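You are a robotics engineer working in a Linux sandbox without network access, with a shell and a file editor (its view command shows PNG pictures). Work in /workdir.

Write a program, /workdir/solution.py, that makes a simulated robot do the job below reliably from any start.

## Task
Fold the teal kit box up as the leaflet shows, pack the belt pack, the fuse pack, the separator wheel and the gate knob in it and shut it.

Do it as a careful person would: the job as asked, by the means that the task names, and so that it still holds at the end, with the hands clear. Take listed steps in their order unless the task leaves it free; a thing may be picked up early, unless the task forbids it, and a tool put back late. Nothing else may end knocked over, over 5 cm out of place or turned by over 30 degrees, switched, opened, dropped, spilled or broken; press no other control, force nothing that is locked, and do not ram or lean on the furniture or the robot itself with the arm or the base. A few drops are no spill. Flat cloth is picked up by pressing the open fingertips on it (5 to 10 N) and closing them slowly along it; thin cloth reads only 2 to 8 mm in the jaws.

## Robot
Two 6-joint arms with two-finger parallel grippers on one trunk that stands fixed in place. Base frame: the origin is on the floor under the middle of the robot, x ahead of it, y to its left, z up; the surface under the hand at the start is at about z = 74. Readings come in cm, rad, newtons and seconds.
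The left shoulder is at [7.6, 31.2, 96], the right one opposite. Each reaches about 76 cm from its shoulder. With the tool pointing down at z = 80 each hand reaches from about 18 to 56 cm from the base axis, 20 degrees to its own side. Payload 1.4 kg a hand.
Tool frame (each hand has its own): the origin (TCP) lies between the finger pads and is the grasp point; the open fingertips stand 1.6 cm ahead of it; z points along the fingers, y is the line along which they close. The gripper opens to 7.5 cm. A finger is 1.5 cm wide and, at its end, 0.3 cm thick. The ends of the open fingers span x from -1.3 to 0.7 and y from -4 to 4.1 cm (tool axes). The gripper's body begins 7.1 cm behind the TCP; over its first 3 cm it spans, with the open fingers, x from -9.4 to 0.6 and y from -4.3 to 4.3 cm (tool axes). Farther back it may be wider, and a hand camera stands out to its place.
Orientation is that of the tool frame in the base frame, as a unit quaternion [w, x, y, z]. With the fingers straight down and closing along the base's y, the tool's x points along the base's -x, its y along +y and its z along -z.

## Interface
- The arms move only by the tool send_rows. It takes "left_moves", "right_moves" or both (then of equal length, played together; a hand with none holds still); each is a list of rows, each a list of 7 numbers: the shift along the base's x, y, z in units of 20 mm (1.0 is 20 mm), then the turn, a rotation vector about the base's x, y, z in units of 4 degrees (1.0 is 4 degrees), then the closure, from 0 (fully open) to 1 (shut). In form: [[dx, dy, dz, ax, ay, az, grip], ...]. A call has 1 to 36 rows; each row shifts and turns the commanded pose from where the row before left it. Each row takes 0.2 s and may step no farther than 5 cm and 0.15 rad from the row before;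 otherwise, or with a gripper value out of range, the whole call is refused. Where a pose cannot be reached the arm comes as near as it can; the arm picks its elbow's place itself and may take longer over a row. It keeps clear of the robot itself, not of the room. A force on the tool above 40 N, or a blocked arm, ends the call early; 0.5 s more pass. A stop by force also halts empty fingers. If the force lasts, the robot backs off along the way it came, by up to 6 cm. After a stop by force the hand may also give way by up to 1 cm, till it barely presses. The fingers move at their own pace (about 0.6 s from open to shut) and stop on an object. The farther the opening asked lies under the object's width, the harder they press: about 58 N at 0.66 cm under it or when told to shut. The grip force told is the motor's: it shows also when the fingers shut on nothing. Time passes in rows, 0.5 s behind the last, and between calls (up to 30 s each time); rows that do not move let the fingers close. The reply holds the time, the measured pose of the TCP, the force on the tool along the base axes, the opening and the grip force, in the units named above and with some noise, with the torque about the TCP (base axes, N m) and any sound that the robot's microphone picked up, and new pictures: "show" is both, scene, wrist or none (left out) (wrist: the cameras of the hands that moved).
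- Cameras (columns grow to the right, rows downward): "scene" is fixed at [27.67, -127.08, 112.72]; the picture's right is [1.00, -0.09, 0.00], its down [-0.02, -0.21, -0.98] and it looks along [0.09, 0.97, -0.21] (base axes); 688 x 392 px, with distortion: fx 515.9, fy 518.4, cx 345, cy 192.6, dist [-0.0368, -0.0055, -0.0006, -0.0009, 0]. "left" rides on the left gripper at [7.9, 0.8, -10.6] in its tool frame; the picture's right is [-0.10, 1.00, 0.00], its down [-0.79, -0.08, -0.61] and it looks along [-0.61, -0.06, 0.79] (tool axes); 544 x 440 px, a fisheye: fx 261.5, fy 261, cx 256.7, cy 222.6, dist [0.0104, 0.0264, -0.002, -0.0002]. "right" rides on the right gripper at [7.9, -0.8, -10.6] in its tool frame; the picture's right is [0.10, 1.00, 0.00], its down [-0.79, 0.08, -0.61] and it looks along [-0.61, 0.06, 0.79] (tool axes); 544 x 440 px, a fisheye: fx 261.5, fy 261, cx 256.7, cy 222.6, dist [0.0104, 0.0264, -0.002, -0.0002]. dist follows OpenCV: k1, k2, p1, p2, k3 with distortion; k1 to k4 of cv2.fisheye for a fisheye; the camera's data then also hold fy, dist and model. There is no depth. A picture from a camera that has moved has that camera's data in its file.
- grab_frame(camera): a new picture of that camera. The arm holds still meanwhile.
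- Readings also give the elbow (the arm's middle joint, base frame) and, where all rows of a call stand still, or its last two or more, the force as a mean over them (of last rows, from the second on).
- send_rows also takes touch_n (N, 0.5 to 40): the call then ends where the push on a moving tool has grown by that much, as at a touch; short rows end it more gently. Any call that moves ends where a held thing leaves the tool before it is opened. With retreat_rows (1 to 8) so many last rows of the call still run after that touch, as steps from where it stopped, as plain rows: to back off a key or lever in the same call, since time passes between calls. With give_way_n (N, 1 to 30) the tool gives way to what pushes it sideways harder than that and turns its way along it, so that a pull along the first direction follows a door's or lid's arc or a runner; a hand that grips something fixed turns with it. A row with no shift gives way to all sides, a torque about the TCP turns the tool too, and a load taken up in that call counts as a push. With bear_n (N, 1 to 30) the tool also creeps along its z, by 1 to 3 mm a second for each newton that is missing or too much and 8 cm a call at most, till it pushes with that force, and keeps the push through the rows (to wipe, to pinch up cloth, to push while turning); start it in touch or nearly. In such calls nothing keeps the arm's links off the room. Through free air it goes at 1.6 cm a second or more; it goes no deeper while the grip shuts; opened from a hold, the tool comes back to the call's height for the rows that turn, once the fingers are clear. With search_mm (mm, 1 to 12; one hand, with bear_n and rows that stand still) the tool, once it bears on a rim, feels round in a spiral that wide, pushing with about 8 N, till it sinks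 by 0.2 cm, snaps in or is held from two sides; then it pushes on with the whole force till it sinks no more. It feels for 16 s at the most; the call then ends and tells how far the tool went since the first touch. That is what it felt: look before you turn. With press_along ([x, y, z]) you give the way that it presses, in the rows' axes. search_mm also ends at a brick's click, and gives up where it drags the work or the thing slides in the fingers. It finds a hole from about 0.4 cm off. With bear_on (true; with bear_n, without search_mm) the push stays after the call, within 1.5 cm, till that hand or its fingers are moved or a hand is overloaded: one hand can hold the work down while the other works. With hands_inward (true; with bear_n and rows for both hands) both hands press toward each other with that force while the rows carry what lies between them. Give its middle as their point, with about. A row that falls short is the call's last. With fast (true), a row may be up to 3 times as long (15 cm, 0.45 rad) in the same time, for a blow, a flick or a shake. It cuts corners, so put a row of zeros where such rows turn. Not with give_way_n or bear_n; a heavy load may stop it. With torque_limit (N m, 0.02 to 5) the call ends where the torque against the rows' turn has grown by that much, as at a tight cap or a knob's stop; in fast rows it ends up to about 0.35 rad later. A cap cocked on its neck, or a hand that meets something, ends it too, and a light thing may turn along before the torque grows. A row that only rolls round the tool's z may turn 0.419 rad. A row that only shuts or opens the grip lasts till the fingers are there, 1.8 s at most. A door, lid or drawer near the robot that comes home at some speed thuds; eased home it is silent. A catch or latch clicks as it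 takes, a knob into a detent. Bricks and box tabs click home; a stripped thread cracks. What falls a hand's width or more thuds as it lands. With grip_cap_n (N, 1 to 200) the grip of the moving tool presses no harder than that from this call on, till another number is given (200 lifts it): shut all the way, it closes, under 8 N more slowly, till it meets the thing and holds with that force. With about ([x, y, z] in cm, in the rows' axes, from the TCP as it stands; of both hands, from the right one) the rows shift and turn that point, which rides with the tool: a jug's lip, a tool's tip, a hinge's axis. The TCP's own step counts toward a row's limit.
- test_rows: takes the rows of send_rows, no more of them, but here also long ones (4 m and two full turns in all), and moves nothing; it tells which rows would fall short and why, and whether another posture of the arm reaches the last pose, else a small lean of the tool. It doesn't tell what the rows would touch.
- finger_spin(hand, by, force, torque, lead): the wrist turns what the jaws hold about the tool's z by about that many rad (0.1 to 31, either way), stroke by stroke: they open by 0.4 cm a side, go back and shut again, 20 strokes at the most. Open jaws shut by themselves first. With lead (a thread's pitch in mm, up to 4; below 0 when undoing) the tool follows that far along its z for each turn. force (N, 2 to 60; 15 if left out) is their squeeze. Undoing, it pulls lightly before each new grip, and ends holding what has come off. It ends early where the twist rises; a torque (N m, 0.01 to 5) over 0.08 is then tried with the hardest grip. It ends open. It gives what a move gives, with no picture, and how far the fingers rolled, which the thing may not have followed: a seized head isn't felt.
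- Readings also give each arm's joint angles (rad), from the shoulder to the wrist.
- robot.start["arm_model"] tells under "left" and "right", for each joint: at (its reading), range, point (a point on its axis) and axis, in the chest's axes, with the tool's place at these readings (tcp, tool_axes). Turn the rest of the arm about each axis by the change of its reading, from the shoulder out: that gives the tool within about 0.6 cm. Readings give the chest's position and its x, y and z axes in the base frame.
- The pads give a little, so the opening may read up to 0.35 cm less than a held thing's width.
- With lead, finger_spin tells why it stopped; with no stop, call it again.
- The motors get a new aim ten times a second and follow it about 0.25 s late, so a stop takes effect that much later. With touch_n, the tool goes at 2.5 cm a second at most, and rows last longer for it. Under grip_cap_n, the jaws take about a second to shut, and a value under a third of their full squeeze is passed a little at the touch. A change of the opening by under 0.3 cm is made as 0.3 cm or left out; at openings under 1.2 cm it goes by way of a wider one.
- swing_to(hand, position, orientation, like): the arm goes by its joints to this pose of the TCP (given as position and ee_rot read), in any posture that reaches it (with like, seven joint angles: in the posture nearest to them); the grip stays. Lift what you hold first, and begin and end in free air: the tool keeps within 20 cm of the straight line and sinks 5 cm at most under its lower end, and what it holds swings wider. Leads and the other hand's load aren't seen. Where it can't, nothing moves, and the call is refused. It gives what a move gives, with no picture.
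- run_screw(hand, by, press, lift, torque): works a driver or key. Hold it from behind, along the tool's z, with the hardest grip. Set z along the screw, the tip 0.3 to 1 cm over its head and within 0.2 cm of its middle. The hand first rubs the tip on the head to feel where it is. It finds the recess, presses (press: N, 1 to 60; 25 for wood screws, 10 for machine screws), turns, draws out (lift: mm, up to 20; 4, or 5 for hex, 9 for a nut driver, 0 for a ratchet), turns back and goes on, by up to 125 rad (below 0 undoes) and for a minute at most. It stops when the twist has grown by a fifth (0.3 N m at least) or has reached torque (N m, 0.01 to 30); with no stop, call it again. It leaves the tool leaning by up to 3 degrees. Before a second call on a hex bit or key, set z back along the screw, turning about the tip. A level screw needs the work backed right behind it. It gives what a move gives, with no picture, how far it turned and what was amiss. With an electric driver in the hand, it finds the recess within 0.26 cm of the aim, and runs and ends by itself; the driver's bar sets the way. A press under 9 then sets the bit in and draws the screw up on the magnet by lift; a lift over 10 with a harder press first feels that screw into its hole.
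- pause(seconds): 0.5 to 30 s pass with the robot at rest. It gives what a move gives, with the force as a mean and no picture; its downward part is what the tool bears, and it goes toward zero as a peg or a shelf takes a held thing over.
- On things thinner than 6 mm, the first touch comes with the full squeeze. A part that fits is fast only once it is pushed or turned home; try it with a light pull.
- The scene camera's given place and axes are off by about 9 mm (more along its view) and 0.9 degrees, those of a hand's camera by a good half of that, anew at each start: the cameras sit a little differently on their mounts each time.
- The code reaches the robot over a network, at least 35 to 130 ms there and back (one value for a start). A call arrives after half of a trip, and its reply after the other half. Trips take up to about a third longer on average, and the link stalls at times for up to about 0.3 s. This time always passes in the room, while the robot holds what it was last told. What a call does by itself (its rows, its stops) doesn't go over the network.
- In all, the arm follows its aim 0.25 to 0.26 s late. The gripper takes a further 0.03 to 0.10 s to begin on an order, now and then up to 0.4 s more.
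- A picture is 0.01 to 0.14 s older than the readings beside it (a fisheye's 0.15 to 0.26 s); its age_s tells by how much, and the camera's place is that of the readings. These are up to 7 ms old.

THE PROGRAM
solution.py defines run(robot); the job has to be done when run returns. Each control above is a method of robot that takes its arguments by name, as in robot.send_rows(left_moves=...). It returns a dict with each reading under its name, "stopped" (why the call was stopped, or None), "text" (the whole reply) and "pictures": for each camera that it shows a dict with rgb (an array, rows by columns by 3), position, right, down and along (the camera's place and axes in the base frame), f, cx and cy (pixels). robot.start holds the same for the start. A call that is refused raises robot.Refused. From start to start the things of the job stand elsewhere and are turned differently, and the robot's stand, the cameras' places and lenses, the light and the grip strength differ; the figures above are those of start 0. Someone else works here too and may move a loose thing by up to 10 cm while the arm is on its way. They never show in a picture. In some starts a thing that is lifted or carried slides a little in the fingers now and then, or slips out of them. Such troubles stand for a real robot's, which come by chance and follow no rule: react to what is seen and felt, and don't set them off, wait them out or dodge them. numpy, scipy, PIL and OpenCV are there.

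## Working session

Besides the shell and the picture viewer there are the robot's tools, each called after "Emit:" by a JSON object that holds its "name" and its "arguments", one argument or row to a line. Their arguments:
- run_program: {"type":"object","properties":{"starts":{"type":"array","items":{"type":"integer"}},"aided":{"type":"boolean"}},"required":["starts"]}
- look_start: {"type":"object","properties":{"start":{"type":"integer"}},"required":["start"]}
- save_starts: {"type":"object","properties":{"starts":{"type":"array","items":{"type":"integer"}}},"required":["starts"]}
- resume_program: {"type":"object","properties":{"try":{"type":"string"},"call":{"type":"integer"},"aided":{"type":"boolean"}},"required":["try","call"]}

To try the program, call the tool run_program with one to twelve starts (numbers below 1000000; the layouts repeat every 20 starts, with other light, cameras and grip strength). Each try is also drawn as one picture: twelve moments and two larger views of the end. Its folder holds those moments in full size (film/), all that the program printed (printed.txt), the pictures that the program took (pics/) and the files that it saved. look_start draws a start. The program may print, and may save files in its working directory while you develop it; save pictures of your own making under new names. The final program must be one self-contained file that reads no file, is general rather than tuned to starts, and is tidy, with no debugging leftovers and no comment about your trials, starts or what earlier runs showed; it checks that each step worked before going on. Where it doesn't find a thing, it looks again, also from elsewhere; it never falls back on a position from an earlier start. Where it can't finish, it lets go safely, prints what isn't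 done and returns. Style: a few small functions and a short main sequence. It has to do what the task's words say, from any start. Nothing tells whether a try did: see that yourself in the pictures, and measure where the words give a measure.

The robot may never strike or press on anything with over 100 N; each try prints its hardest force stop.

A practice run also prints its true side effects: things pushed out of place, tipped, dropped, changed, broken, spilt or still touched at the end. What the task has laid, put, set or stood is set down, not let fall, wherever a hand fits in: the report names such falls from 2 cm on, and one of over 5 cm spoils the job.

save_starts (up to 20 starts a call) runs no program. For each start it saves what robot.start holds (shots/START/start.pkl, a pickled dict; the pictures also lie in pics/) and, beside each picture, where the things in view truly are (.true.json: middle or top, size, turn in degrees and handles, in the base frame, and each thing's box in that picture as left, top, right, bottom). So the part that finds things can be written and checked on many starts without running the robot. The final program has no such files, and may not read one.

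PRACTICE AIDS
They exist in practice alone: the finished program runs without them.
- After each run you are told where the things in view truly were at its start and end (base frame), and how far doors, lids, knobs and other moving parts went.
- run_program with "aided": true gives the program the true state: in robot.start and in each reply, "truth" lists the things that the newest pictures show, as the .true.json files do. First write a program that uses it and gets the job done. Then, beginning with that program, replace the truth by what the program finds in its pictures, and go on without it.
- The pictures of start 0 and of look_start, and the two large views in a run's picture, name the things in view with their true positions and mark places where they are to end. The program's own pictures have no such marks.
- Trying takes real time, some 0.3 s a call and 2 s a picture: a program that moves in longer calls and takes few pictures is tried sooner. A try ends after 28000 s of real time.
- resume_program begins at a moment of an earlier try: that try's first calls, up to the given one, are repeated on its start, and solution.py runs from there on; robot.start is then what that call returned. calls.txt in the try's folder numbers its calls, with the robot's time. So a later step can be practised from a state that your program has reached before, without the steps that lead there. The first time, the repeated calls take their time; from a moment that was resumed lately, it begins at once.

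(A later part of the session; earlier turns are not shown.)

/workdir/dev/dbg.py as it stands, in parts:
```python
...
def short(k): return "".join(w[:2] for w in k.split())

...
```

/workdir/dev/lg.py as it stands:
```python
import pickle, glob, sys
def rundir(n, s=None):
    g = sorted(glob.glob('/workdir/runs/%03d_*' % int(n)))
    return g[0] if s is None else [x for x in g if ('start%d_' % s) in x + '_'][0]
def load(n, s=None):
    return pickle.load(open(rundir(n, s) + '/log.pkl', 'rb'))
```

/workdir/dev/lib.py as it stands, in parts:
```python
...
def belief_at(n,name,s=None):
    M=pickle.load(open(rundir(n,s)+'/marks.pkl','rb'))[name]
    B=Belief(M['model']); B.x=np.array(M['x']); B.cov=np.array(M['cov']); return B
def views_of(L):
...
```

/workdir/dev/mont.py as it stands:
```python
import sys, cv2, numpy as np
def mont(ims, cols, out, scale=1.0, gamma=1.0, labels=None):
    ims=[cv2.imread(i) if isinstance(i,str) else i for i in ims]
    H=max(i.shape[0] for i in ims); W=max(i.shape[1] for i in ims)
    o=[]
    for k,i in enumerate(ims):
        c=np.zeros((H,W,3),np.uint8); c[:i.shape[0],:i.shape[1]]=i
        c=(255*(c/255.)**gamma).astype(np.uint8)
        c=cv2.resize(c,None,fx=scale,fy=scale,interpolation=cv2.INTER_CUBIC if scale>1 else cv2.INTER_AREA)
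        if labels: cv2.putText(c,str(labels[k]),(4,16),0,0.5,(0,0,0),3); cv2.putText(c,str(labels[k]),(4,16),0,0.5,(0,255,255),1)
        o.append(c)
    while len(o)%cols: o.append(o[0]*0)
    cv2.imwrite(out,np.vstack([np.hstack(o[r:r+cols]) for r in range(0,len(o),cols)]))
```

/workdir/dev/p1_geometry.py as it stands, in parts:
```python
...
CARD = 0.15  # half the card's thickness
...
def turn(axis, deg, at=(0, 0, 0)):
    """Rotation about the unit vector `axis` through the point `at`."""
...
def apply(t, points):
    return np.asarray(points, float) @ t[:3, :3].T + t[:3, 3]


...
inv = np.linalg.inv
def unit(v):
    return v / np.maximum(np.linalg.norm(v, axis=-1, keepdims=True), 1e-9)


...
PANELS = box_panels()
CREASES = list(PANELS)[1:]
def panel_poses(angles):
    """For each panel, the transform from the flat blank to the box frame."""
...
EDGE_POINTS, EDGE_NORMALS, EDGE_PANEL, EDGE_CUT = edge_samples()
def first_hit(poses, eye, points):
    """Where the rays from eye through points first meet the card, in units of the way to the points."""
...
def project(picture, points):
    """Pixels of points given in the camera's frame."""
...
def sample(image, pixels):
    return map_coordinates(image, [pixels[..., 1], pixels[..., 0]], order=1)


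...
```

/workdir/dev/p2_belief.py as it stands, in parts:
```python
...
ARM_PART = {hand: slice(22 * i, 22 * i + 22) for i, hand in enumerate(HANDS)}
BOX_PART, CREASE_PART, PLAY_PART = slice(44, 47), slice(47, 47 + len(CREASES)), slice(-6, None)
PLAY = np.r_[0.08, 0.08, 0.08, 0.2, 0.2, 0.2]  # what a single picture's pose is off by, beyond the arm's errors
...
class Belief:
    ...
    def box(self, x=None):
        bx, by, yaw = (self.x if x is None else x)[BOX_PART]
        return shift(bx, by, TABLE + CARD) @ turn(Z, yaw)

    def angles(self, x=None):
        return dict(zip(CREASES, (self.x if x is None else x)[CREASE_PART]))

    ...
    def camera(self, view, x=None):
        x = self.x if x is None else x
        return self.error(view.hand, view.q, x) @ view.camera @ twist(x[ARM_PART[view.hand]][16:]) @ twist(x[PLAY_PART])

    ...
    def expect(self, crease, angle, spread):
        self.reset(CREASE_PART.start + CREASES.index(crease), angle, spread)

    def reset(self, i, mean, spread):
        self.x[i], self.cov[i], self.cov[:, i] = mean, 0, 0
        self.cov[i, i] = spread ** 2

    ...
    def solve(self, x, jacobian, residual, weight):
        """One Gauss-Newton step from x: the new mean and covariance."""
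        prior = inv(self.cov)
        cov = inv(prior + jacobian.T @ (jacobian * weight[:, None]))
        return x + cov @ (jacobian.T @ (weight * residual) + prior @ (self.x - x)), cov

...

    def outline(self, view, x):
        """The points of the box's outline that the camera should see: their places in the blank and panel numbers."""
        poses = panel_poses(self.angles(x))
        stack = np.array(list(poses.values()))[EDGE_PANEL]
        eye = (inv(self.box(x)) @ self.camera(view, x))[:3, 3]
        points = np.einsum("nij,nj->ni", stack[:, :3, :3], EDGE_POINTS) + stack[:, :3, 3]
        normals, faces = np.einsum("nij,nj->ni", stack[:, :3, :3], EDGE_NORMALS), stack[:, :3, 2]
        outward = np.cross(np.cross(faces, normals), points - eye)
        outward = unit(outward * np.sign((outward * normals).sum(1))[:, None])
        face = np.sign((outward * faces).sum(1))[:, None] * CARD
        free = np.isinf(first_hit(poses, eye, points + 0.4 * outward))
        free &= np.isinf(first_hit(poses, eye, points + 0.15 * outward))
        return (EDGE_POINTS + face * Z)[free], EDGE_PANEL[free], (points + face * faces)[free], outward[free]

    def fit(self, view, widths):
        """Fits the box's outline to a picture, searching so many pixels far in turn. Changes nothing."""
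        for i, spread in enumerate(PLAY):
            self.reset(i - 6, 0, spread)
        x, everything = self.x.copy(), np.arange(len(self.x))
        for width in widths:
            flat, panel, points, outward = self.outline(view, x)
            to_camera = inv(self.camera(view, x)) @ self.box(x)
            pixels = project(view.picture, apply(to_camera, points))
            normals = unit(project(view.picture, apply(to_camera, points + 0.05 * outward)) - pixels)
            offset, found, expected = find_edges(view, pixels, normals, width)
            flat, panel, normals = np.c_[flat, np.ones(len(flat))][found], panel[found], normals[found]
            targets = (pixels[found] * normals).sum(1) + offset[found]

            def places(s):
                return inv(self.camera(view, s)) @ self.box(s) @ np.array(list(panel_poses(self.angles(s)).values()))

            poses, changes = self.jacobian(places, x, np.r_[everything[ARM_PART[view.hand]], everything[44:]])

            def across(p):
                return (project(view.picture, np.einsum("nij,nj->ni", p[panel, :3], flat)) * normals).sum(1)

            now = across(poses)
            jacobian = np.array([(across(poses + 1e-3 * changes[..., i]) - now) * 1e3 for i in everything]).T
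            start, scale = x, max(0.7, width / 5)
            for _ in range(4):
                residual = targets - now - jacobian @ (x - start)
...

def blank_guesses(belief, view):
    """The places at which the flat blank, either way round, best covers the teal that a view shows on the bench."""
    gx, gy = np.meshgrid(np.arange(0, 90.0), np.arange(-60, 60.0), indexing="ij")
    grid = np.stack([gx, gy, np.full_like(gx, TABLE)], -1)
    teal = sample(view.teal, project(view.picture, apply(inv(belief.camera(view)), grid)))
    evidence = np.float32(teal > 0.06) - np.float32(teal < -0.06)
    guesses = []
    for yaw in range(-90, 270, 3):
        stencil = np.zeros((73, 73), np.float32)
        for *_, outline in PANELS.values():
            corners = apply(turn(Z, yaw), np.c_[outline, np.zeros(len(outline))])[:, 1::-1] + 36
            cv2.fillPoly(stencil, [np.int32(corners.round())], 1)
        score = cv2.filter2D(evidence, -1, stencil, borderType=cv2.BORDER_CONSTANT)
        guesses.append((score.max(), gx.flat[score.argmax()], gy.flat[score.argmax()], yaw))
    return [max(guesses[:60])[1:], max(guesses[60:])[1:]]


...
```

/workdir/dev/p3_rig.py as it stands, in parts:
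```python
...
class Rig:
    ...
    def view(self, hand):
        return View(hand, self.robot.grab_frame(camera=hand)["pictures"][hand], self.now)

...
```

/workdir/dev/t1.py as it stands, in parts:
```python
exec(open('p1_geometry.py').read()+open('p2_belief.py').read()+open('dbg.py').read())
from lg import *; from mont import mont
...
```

Emit:
{"name": "resume_program", "arguments": {
  "try": "051_start7",
  "call": 495,
  "aided": true
}}

```text
start 7: the program ran to its end; ended at 1000 s after 33 calls; force stops 0; side effects: none; picture: runs/052_start7/film.png
truly, at the start (base frame, cm): teal kit box middle [33.8, -2.8, 74.1], turned 13.0 degrees; belt pack middle [61.7, 39.8, 74.9], turned -46.0 degrees; teal kit box inside top [33.7, -2.6, 74.3], turned 13.0 degrees; fuse pack middle [41.7, 32.3, 74.8], turned -117.0 degrees; separator wheel middle [29.7, -37.4, 74.9], turned 55.0 degrees; gate knob middle [45.6, -39.8, 75.0], turned 88.0 degrees; teal kit box back wall middle [31.3, 7.9, 74.1], turned to -0.0 degrees (shut 90.0, open 0.0); teal kit box lid middle [29.0, 18.0, 74.1], turned to 0.0 degrees (shut 90.0, open 0.0); teal kit box front wall middle [36.2, -13.4, 74.1], turned to -0.0 degrees (shut 90.0, open 0.0); teal kit box wall top middle [36.9, -16.4, 74.1], turned to -0.0 degrees (shut 90.0, open 0.0); teal kit box left front ear middle [24.1, -16.0, 74.1], turned to -0.0 degrees (shut 90.0, open 0.0); teal kit box right lid wing middle [39.9, 20.9, 74.1], turned to 0.0 degrees (shut 90.0, open 0.0); teal kit box inner wall middle [37.6, -19.4, 74.1], turned to -0.0 degrees (shut 90.0, open 0.0); teal kit box right back ear middle [43.4, 10.5, 74.1], turned to 0.0 degrees (shut 90.0, open 0.0); teal kit box left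 lid wing middle [17.9, 15.8, 74.1], turned to 0.0 degrees (shut 90.0, open 0.0); teal kit box left side middle [21.7, -5.6, 74.1], turned to 0.0 degrees (shut 90.0, open 0.0)
truly, at the end (base frame, cm): teal kit box middle [36.9, -5.4, 74.1], turned 2.0 degrees; belt pack middle [61.7, 39.8, 74.9], turned -46.0 degrees; fuse pack middle [41.7, 32.3, 74.8], turned -117.0 degrees; separator wheel middle [29.7, -37.4, 74.9], turned 55.0 degrees; gate knob middle [45.6, -39.8, 75.0], turned 88.0 degrees; teal kit box wall top middle [37.2, -13.2, 79.7], turned to 89.2 degrees (shut 90.0, open 0.0); teal kit box lid flap middle [37.1, -12.4, 77.4], turned to 88.7 degrees (shut 90.0, open 0.0); teal kit box inner wall middle [37.2, -12.8, 77.0], turned to 90.1 degrees (shut 90.0, open 0.0); teal kit box front wall middle [37.2, -13.6, 76.9], turned to 89.5 degrees (shut 90.0, open 0.0); teal kit box lid middle [36.9, -4.7, 79.7], turned to 91.2 degrees (shut 90.0, open 0.0); teal kit box back wall middle [36.6, 2.8, 76.9], turned to 88.6 degrees (shut 90.0, open 0.0); teal kit box left front ear middle [30.4, -13.5, 76.9], turned to 89.6 degrees (shut 90.0, open 0.0); teal kit box left back ear middle [29.8, 2.2, 76.9], turned to 89.5 degrees (shut 90.0, open 0.0); teal kit box right side middle [46.6, -5.0, 76.9], turned to 89.2 degrees (shut 90.0, open 0.0); teal kit box left lid wing middle [27.9, -5.4, 77.6], turned to 95.7 degrees (shut 90.0, open 0.0); teal kit box left side middle [27.2, -5.7, 76.9], turned to 89.2 degrees (shut 90.0, open 0.0)
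truly, parts that move: teal kit box back wall turns from 90 (shut) to 0 (open) degrees: -0 at the start, -0 to 90.5 on the way, 88.6 at the end; teal kit box lid turns from 90 (shut) to 0 (open) degrees: 0 at the start, 0 to 91.2 on the way, 91.2 at the end; teal kit box front wall turns from 90 (shut) to 0 (open) degrees: -0 at the start, -0 to 90.4 on the way, 89.5 at the end; teal kit box wall top turns from 90 (shut) to 0 (open) degrees: -0 at the start, -0 to 89.3 on the way, 89.2 at the end; teal kit box left front ear turns from 90 (shut) to 0 (open) degrees: -0 at the start, -0 to 90 on the way, 89.6 at the end; teal kit box right lid wing turns from 90 (shut) to 0 (open) degrees: 0 at the start, 0 to 102.5 on the way, 102.5 at the end; teal kit box inner wall turns from 90 (shut) to 0 (open) degrees: -0 at the start, -0 to 90.1 on the way, 90.1 at the end; teal kit box right back ear turns from 90 (shut) to 0 (open) degrees: 0 at the start, 0 to 90 on the way, 89.6 at the end
496 in         l [-0.2 10.2 -0.6] off [-0.2  0.5 -0.2] tilt [ 1. -0.] F [ 2.  0. 14.] r [-0.  -1.7 10.8] off [-0.  -0.4 -0.1] tilt [-2. -0.] F [ 3. -3.  3.] | ba=89 li=68 fawi=102 in=90 newi=96 fl=105 ([37.0, -4.4, 74.1], 2.0, 0)
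500 in         l [-0.2 10.2 -0.6] off [-0.2  0.5 -0.2] tilt [ 1. -0.] F [ 1. -0. 13.] r [-0.  -1.5 10.9] off [-0.  -0.2 -0. ] tilt [-1. -0.] F [-1. -5.  1.] | ba=89 li=68 fawi=102 in=90 newi=96 fl=110 ([37.0, -4.4, 74.1], 2.0, 0)
504 in         l [-0.2 10.2 -0.6] off [-0.2  0.5 -0.2] tilt [ 1. -0.] F [ 2. -0. 13.] r [ 0.  -2.1  9.1] off [0.  0.  0.1] tilt [-1.  0.] F [ 1. -3.  3.] | ba=89 li=76 fawi=102 in=90 newi=96 fl=110 ([37.0, -4.4, 74.1], 2.0, 0)
508 tucked     l [-0.2 10.2 -0.6] off [-0.2  0.5 -0.2] tilt [ 1. -0.] F [ 2.  0. 14.] r [-0.  -2.7  7.5] off [-0.  -0.  -0.1] tilt [-1.  0.] F [ 1. -3.  1.] | ba=89 li=83 fawi=102 in=90 newi=96 fl=101 ([37.0, -4.4, 74.1], 2.0, 0)
MARK tucked 511
512 let go     l [-0.3 10.2 -0.6] off [-0.3  0.5 -0.2] tilt [ 1. -0.] F [ 1.  1. 12.] r [ 0.4 -2.   8. ] off [0.4 0.7 0.4] tilt [ 1. -1.] F [-2. -1.  2.] | ba=87 li=81 fawi=102 in=90 newi=96 fl=93 ([37.1, -5.1, 74.1], 2.0, 0)
515 pressed    l [-0.3 10.2 -0.6] off [-0.3  0.5 -0.2] tilt [ 1. -0.] F [ 1.  1. 13.] r [ 0.2 -2.6  5.7] off [0.2 0.2 0.1] tilt [-1. -1.] F [-1.  1.  3.] | ba=89 li=91 fawi=102 in=90 newi=96 fl=89 ([36.9, -5.4, 74.1], 2.0, 0)
518 free r     l [-0.3 10.1 -0.6] off [-0.3  0.5 -0.2] tilt [ 1. -0.] F [ 0.  1. 13.] r [ 0.3 -7.9 11.3] off [ 0.3  0.2 -0.3] tilt [-0. -1.] F [ 1.  2. -2.] | ba=89 li=91 fawi=102 in=90 newi=96 fl=89 ([36.9, -5.4, 74.1], 2.0, 0)
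MARK free 520
521 free       l [-0.  12.5 11.5] off [-0.  -0.1 -0.3] tilt [-0. -0.] F [ 0. -1. -3.] r [ 0.3 -7.8 11.4] off [ 0.3  0.2 -0.3] tilt [-0. -1.] F [ 1.  0. -2.] | ba=89 li=91 fawi=102 in=90 newi=96 fl=89 ([36.9, -5.4, 74.1], 2.0, 0)
525 later      l [-0.  12.5 11.7] off [-0.  -0.1 -0.2] tilt [-0. -0.] F [ 0. -1. -0.] r [ 0.3 -7.8 11.5] off [ 0.3  0.2 -0.2] tilt [-0. -1.] F [ 1.  1. -1.] | ba=89 li=91 fawi=102 in=90 newi=96 fl=89 ([36.9, -5.4, 74.1], 2.0, 0)
MARK shut 528
```

```bash
cd /workdir/dev; cat > t17.py <<'EOF'
from lib import *
tot=0
for n in list(range(18,53)):
    try: L=load(n)
    except Exception as e: continue
    M=pickle.load(open(rundir(n)+'/marks.pkl','rb'))
    print(n,os.path.basename(rundir(n)),len(L),sum(len(r.get('pictures',{})) for _,_,r in L[1:]),{k:m['n'] for k,m in M.items()})
EOF
python3 t17.py; python3 - <<'EOF'
import os; os.chdir('/workdir/dev')
from lib import *
ims=[]
for n,i in (36,-1),(44,-1):
    V=views_of(load(n))
    for v in V[-2:]: ims.append(v.picture['rgb'][...,::-1])
mont(ims,2,'/tmp/a.png',1.5,0.8,[str(i) for i in range(4)])
EOF
```

```text
18 018_start7 68 20 {'survey': 16, 'drag': 26, 'far side': 47, 'near side': 67}
19 019_start7 17 6 {'in': 32}
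20 020_start7 2 0 {}
21 021_start7 20 3 {'drag': 27, 'held': 35}
22 022_start7 13 6 {'in': 39}
23 023_start7 13 6 {'in': 39}
24 024_start7 18 8 {'off': 56}
25 025_start7 44 7 {'drag': 36, 'far': 56, 'near': 70}
26 026_start7 31 3 {'drag': 74, 'near': 86}
27 027_start7 35 5 {'drag': 68, 'near': 90}
28 028_start7 25 0 {}
29 029_start7 15 1 {'near': 82}
30 030_start7 22 3 {'near': 89}
31 031_start7 51 21 {'back': 115, 'ears': 139}
32 032_start7 31 11 {'ajar': 152, 'up': 158, 'over': 163, 'down': 169}
33 033_start7 24 12 {'up': 164, 'over': 169, 'down': 175}
34 034_start7 50 16 {'sides': 138}
35 035_start7 49 18 {'back': 161, 'ears': 186}
36 036_start7 88 31 {'near': 174, 'drag': 189, 'ears': 225}
37 037_start7 47 16 {'nudged': 243, 'ajar': 251, 'up': 260, 'over': 265, 'down': 271}
38 038_start7 12 7 {'over': 265, 'down': 271}
39 039_start7 16 9 {'down': 268, 'locked': 280}
40 040_start7 25 12 {'low': 268, 'pinched': 280, 'locked': 289}
41 041_start7 16 8 {'pushed': 288, 'locked': 295}
42 042_start7 17 8 {'locked': 311}
43 043_start7 29 13 {'locked': 339}
44 044_start7 88 23 {'far': 366, 'drag': 380, 'near': 402, 'flap': 426}
45 045_start7 97 30 {'near': 409, 'flap': 436, 'drag': 451, 'pinched': 460, 'up': 470, 'free': 476}
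46 046_start7 28 14 {'over': 484, 'pressed': 497, 'free': 503}
47 047_start7 42 24 {'over': 492, 'pressed': 510, 'free': 517}
48 048_start7 117 50 {'flap': 435, 'drag': 450, 'ajar': 473, 'over': 480, 'corner': 498, 'tucked': 506, 'shut': 525}
49 049_start7 52 31 {'corner': 496, 'tucked': 512, 'shut': 531}
50 050_start7 55 31 {'over': 480, 'corner': 495, 'tucked': 509, 'shut': 527}
51 051_start7 45 28 {'corner': 495, 'tucked': 507, 'free': 516, 'shut': 524}
52 052_start7 34 24 {'tucked': 511, 'free': 520, 'shut': 528}
```

View /tmp/a.png

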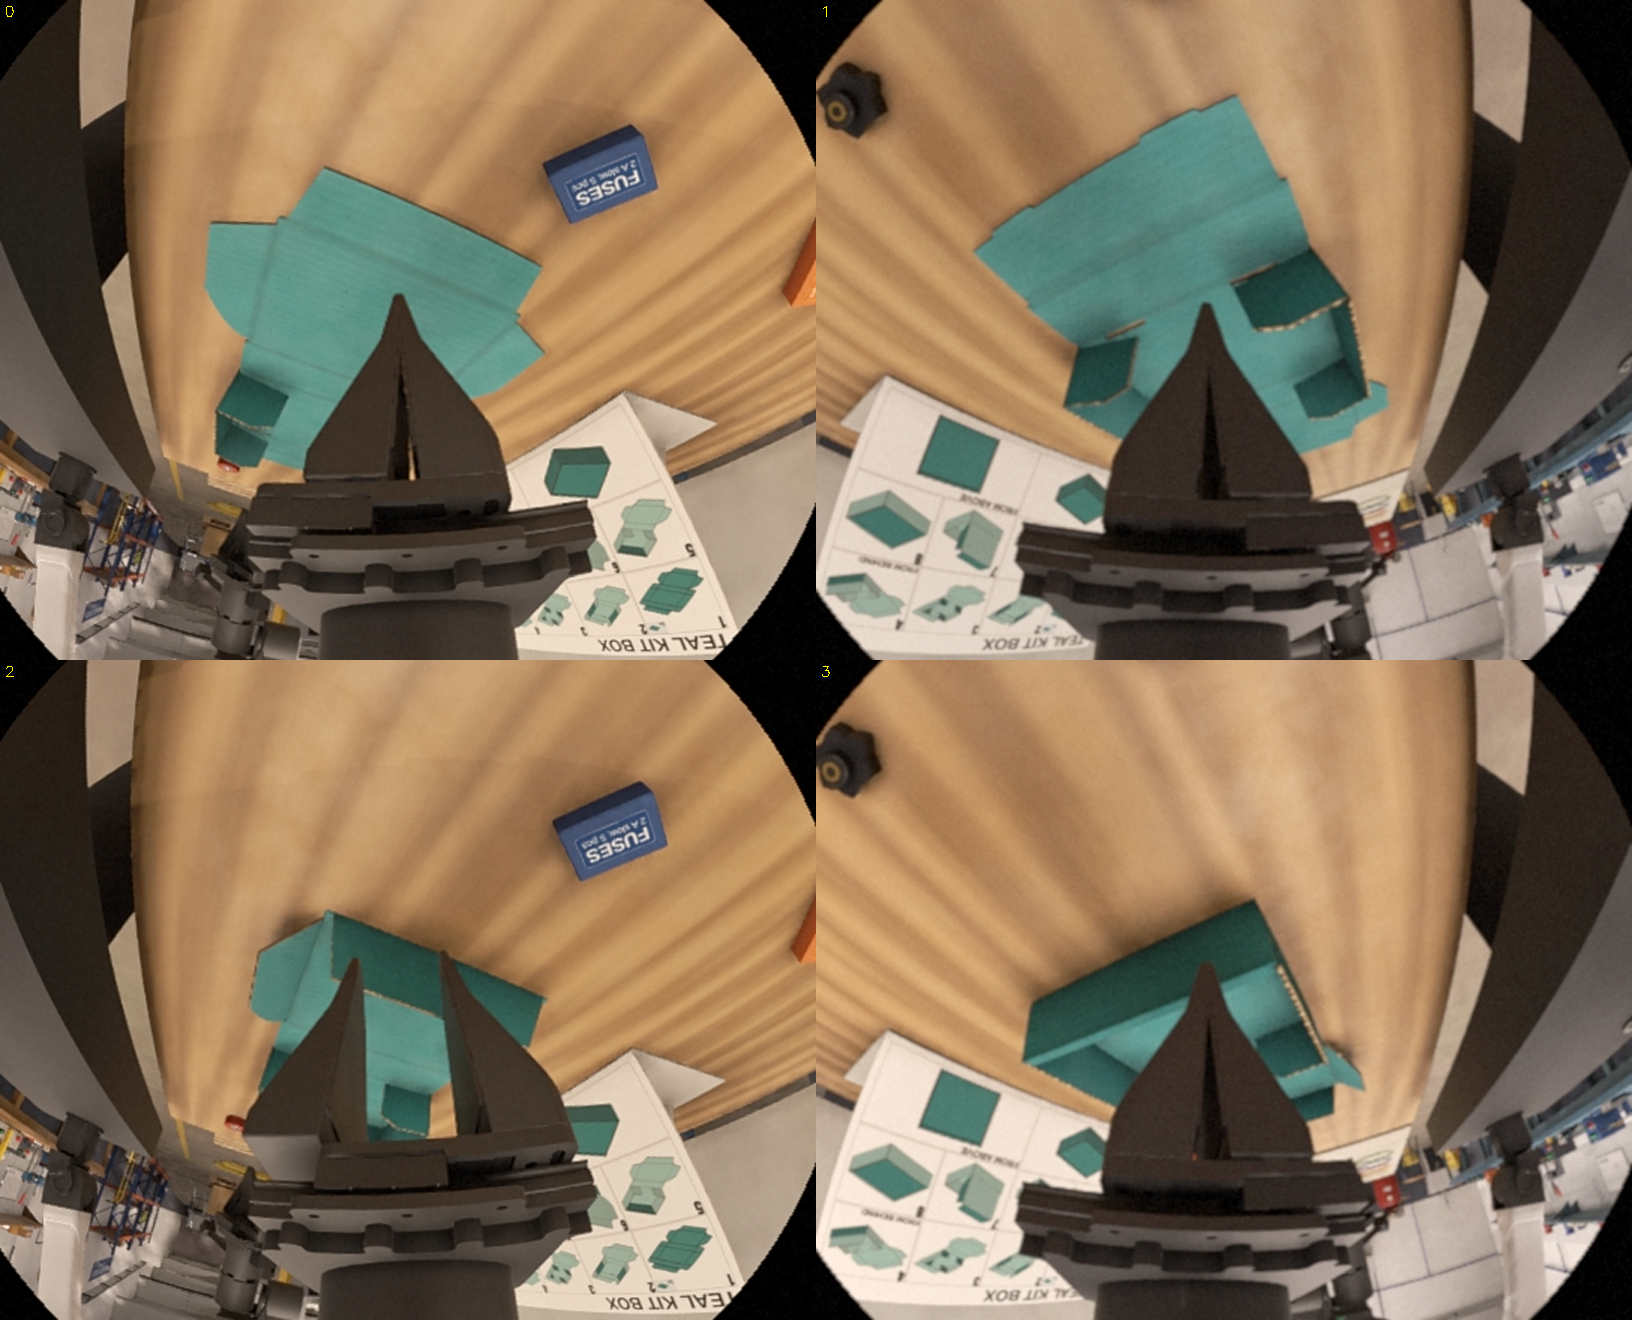

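```bash
cd /workdir/dev; cp p2_belief.py old_p2.txt; python3 - <<'EOF'
s=open('p2_belief.py').read()
a=s.index('    def outline(self'); b=s.index('def blank_guesses')
new='''    def outline(self, view, x):
        """Where the camera should see teal end: places in the blank, panel numbers, pixels and outward directions."""
        poses = panel_poses(self.angles(x))
        stack = np.array(list(poses.values()))[EDGE_PANEL]
        to_camera = inv(self.camera(view, x)) @ self.box(x)
        eye = inv(to_camera)[:3, 3]
        points = np.einsum("nij,nj->ni", stack[:, :3, :3], EDGE_POINTS) + stack[:, :3, 3]
        normals, faces = np.einsum("nij,nj->ni", stack[:, :3, :3], EDGE_NORMALS), stack[:, :3, 2]
        sight = unit(eye - points)
        outward = np.cross(np.cross(faces, normals), sight)
        outward = unit(outward * np.sign((outward * normals).sum(1))[:, None])
        face = CARD * np.sign((np.where(EDGE_CUT[:, None], sight, outward) * faces).sum(1))[:, None]
        hits = [first_hit(poses, eye, points + d * outward) for d in (-0.4, 0.15, 0.4)]
        silhouette = np.isinf(hits[1]) & np.isinf(hits[2])
        bare_cut = ((sight * normals).sum(1) > 0.5) & (np.min(hits, 0) > 0.95) & (points[:, 2] > 1)
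        broad = np.abs((sight * faces).sum(1)) > 0.15
        seen = np.where(EDGE_CUT, (silhouette | bare_cut) & broad, silhouette)
        points = (points + face * faces)[seen]
        pixels = project(view.picture, apply(to_camera, points))
        normals = unit(project(view.picture, apply(to_camera, points + 0.05 * outward[seen])) - pixels)
        return np.c_[EDGE_POINTS + face * Z, np.ones(len(face))][seen], EDGE_PANEL[seen], pixels, normals

    def fit(self, view, widths, ignored=()):
        """Fits the box's outline to a picture, searching so many pixels far in turn. Changes nothing."""
        for i, spread in enumerate(PLAY):
            self.reset(i - 6, 0, spread)
        x, everything = self.x.copy(), np.arange(len(self.x))
        for width in widths:
            flat, panel, pixels, normals = self.outline(view, x)
            offset, found, due = find_edges(view, pixels, normals, width)
            counted = ~np.isin(panel, [list(PANELS).index(name) for name in ignored])
            found, due = found & counted, due & counted
            flat, panel, normals = flat[found], panel[found], normals[found]
            targets = (pixels[found] * normals).sum(1) + offset[found]

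            def places(s):
                return inv(self.camera(view, s)) @ self.box(s) @ np.array(list(panel_poses(self.angles(s)).values()))

            poses, changes = self.jacobian(places, x, np.r_[everything[ARM_PART[view.hand]], everything[44:]])

            def across(p):
                return (project(view.picture, np.einsum("nij,nj->ni", p[panel, :3], flat)) * normals).sum(1)

            now = across(poses)
            jacobian = np.array([(across(poses + 1e-3 * changes[..., i]) - now) * 1e3 for i in everything]).T
            start, scale = x, max(0.7, width / 5)
            for _ in range(4):
                residual = targets - now - jacobian @ (x - start)
                x, cov = self.solve(x, jacobian, residual, 0.5 / (scale ** 2 + residual ** 2))
        return x, cov, int((np.abs(residual) < 1.2).sum()), int((due | found.any() & due).sum())

    def see(self, view, widths=(20, 14, 9, 6, 4, 3)):
        x, cov, matched, expected = self.fit(view, widths)
        if matched > 25:
            self.x, self.cov = x, cov
        return matched, expected

    def agreement(self, view, x):
        """How many points of the outline a picture bears out, less half of those it should and does not."""
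        offset, found, due = find_edges(view, *self.outline(view, x)[2:], 4)
        near = found * np.exp(-(offset / 2) ** 2)
        return near.sum() - 0.5 * (due * (1 - near)).sum()

    def scan(self, view, x, crease, angles):
        """Tries angles for a crease in the state x, and keeps the one that fits a picture best."""
        i, scores = CREASE_PART.start + CREASES.index(crease), []
        for x[i] in angles:
            scores.append(self.agreement(view, x))
        x[i] = angles[np.argmax(scores)]
        return np.array(scores)


def find_edges(view, pixels, normals, width):
    """Along each normal: the offset at which teal ends, whether it was found and whether it was due."""
    steps = np.arange(-width - 3, width + 3.1, 0.5)
    line = pixels[:, None] + normals[:, None] * steps[:, None]
    along = normals[:, None, ::-1] * [1.5, -1.5]
    teal, value = sum(sample(view.teal, line + k * along) for k in (-1, 0, 1)) / 3, sample(view.value, line)
    drop = teal[:, 4:-8] - teal[:, 8:-4]
    steps, rows = steps[6:-6], np.arange(len(line))
    beyond = np.minimum(teal[:, 9:-3], teal[:, 12:])
    score = drop * ((teal[:, :-12] > 0.05) & (beyond < 0.02) & (value[:, 10:-2] > 70))
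    best = (score * np.exp(-(steps / width) ** 2)).argmax(1).clip(1, len(steps) - 2)
    a, b, c = (drop[rows, best + i] for i in (-1, 0, 1))
    offset = steps[best] + 0.5 * np.clip(0.5 * (a - c) / np.minimum(a - 2 * b + c, -1e-6), -1, 1)
    return offset, score[rows, best] > 0.05, ((value > 70) | (teal > 0.08)).all(1)


'''
open('p2_belief.py','w').write(s[:a]+new+s[b:])
EOF
cat > t18.py <<'EOF'
from lib import *
import sys,time
def show(B,v,x,sc=2):
    im=cv2.resize(v.picture['rgb'][...,::-1],None,fx=sc,fy=sc,interpolation=cv2.INTER_CUBIC)
    flat,panel,px,nr=B.outline(v,x); off,found,due=find_edges(v,px,nr,3)
    for p,o,f,d in zip(px,off,found,due):
        c=(0,255,0) if f and abs(o)<1.2 else (0,255,255) if f else (0,0,255) if d else (128,128,128)
        cv2.circle(im,tuple(np.int32((p+.5)*sc-.5)),1,c,-1)
    return im
if __name__=="__main__":
    ims=[]
    for n,mk,idx in (36,'ears',-1),(36,'drag',None),(44,'flap',-2),(48,'drag',None):
        B=belief_at(n,mk); L=load(n); V=views_of(L)
        M=pickle.load(open(rundir(n)+'/marks.pkl','rb')); last=max(m['n'] for m in M.values()); n0=last-(len(L)-1)
        v=V[idx] if idx else [v for v in V if v.i+n0<=M[mk]['n']][-1]
        if not idx: v=[v for v in V if v.i+n0<=M[mk]['n']][-3]
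        A=M[mk]['angles']
        for k in CREASES:
            if A.get(k,0)>20: B.expect(k,A[k],6)
        t=time.time(); x,cov,m,e=B.fit(v,(9,6,4,3)); t=time.time()-t
        sd=np.sqrt(np.diag(cov))[CREASE_PART]
        print(n,v.hand,m,e,round(t,2),x[BOX_PART],' '.join('%s %.0f/%.0f~%.1f'%(short(k),A[k],a,s) for (k,a),s in zip(B.angles(x).items(),sd) if A.get(k,0)>20))
        ims.append(show(B,v,x)[:700,100:1000])
    mont(ims,2,'/tmp/a.png',1,0.8,list('0123'))
EOF
python3 t18.py
```

```text
36 right 182 154 0.18 [37.85 -9.06  1.85] nesi 82/83~0.4 nefrea 88/85~1.3 nebaea 87/87~6.0 fasi 77/80~0.8 fafrea 89/91~5.9 fabaea 89/89~6.0
36 right 259 216 0.17 [38.03 -9.38  2.  ] nesi 82/82~0.4 nefrea 88/88~6.0 nebaea 87/88~1.1 fasi 88/88~0.5
44 left 208 75 0.16 [ 41.53 -10.43   1.93] fr 90/90~6.0 ri 90/90~6.0 in 90/90~6.0 fl 103/103~4.3 nesi 89/89~1.0 newi 45/42~0.9 nefrea 90/90~6.0 nebaea 87/87~6.0 fasi 89/92~1.0 fawi 103/97~1.8 fafrea 90/90~6.0 fabaea 89/89~5.9
48 right 203 126 0.16 [37.9  -5.38  2.16] fr 90/87~0.8 ri 90/79~5.0 in 90/90~6.0 fl 67/65~3.2 nesi 89/91~0.6 newi 96/96~6.0 nefrea 90/90~6.0 nebaea 87/94~1.2 fasi 89/90~0.8 fawi 103/103~0.8 fafrea 90/77~1.0 fabaea 89/92~1.0
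```

View /tmp/a.png

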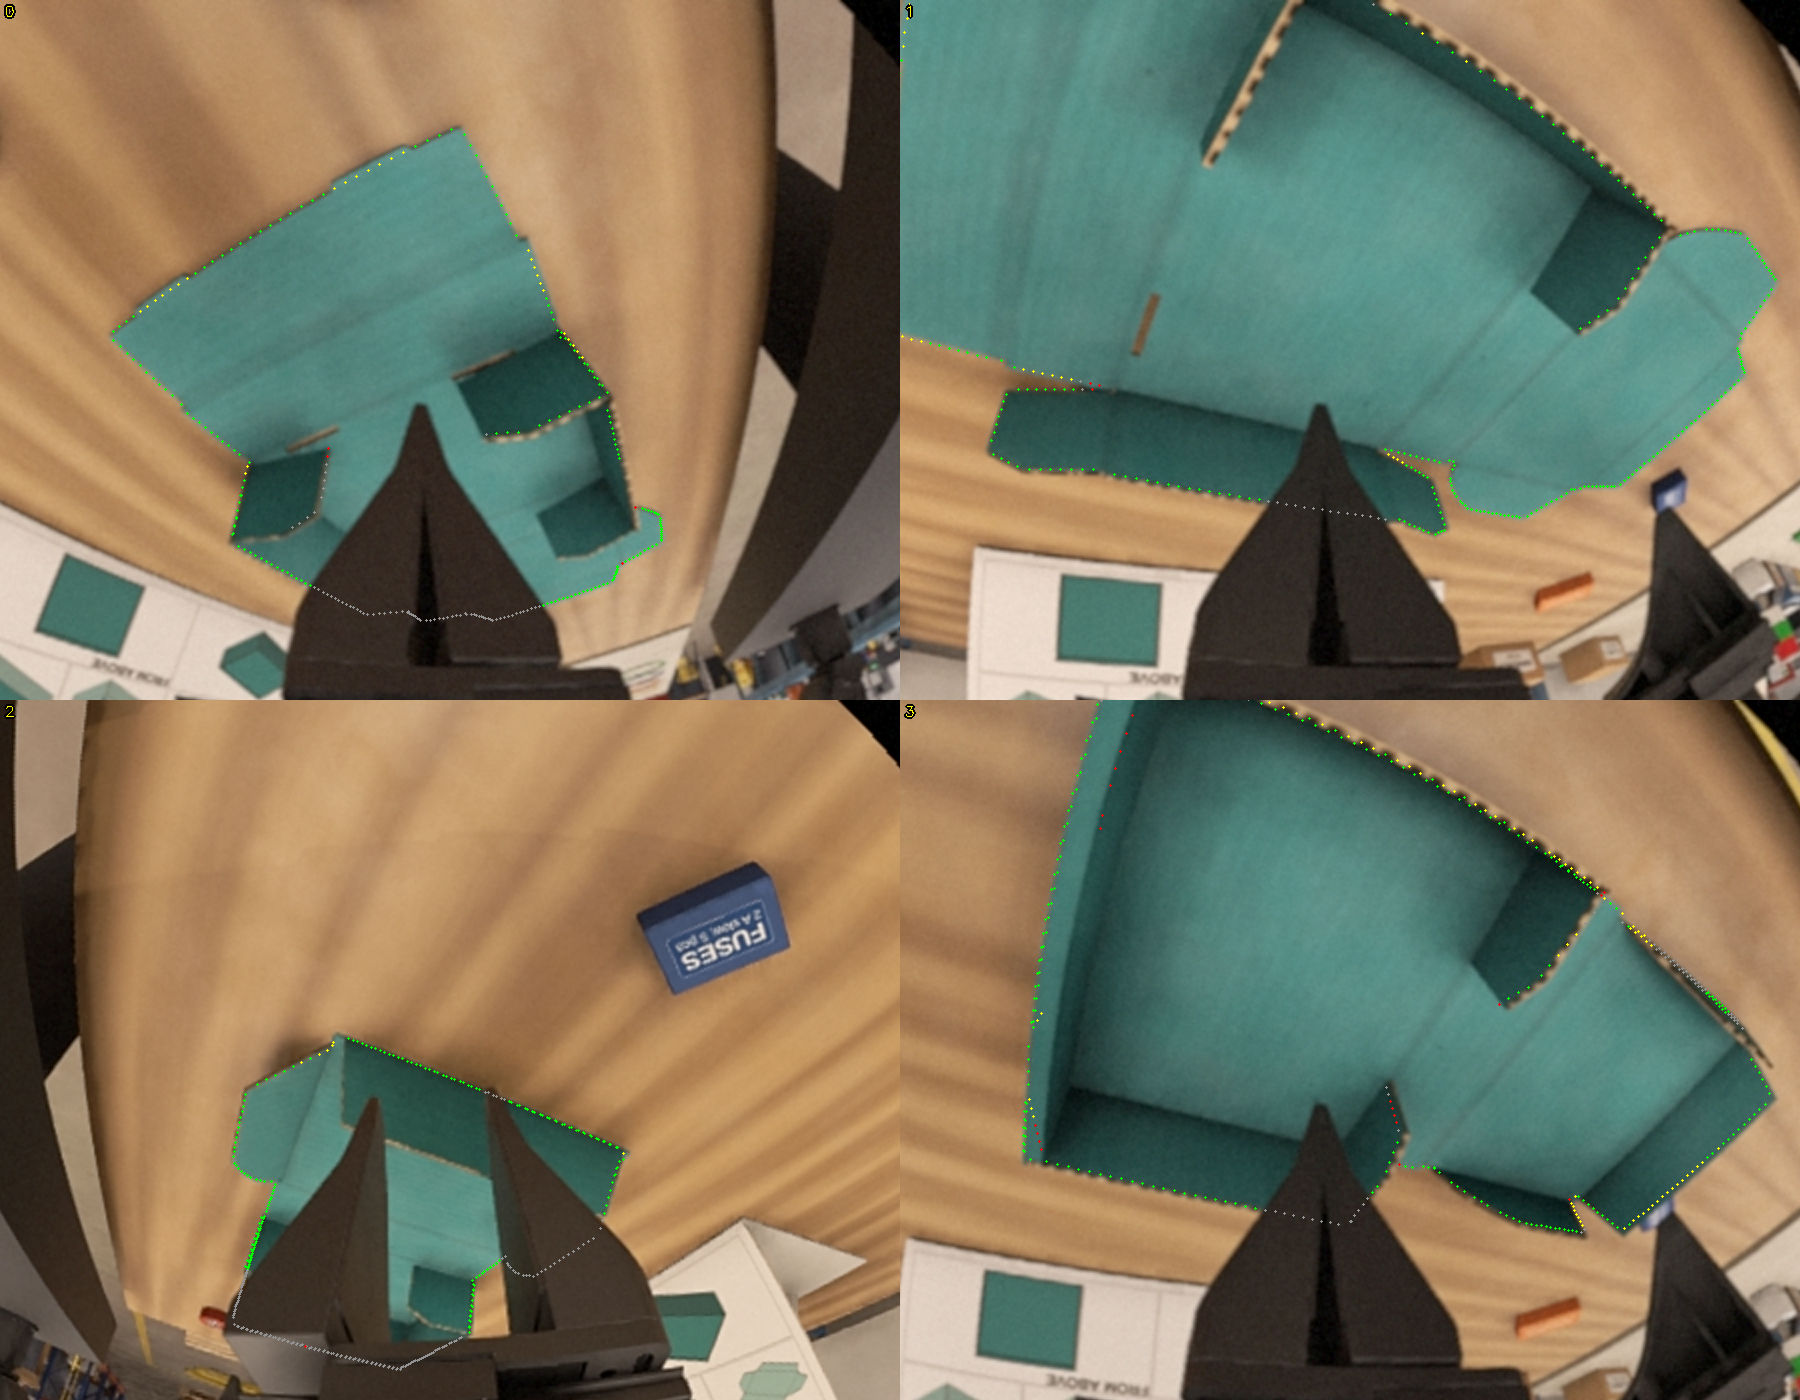

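```bash
cd /workdir/dev; python3 - <<'EOF'
s=open('p2_belief.py').read()
a=s.index('        face = CARD * np.sign'); b=s.index('    def fit(self')
new='''        face = CARD * np.sign((np.where(EDGE_CUT[:, None], sight, outward) * faces).sum(1))[:, None]
        inner, close, outer = (np.isfinite(first_hit(poses, eye, points + d * outward)) for d in (-0.4, 0.15, 0.4))
        shown = EDGE_CUT & (first_hit(poses, eye, points + 0.05 * normals) > 0.998)
        band = 2 * CARD * (sight * normals).sum(1) / np.linalg.norm(eye - points, axis=1) * view.picture["f"]
        bare = shown & (band > 1.7) & (points[:, 2] > 1)  # the brown cut face shows, wide enough to be told from teal
        own = np.flatnonzero(~close & ~outer & (shown & inner | ~EDGE_CUT) | bare & inner)
        seen = np.r_[own, np.flatnonzero(bare & close & outer)]
        sign = np.where(np.arange(len(seen)) < len(own), 1, -1)[:, None]
        points = points[seen] + sign * (face * faces)[seen]
        pixels = project(view.picture, apply(to_camera, points))
        normals = unit(project(view.picture, apply(to_camera, points + 0.05 * sign * outward[seen])) - pixels)
        return np.c_[EDGE_POINTS[seen] + sign * face[seen] * Z, np.ones(len(seen))], EDGE_PANEL[seen], pixels, normals

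'''
s=s[:a]+new+s[b:]
s=s.replace("int((due | found.any() & due).sum())","int(due.sum())")
s=s.replace("((value > 70) | (teal > 0.08)).all(1)","(value[:, len(steps) // 2 + 6:] > 70).all(1) | (teal[:, len(steps) // 2 + 6:] > 0.08).all(1)")
open('p2_belief.py','w').write(s)
EOF
python3 t18.py
```

```text
36 right 192 174 0.17 [37.84 -9.07  1.83] nesi 82/83~0.4 nefrea 88/90~1.3 nebaea 87/87~6.0 fasi 77/80~0.8 fafrea 89/91~5.9 fabaea 89/89~6.0
36 right 275 242 0.19 [38.03 -9.38  1.99] nesi 82/82~0.4 nefrea 88/87~0.4 nebaea 87/87~1.1 fasi 88/88~0.5
44 left 208 140 0.18 [ 41.53 -10.43   1.93] fr 90/90~6.0 ri 90/90~6.0 in 90/90~6.0 fl 103/103~4.3 nesi 89/89~1.0 newi 45/42~0.9 nefrea 90/90~6.0 nebaea 87/87~6.0 fasi 89/92~1.0 fawi 103/97~1.8 fafrea 90/90~6.0 fabaea 89/89~5.9
48 right 199 137 0.19 [37.92 -5.38  2.18] fr 90/87~0.8 ri 90/77~4.8 in 90/90~6.0 fl 67/65~3.3 nesi 89/88~0.4 newi 96/96~0.9 nefrea 90/90~6.0 nebaea 87/94~1.2 fasi 89/90~0.9 fawi 103/103~0.8 fafrea 90/90~6.0 fabaea 89/92~1.0
```

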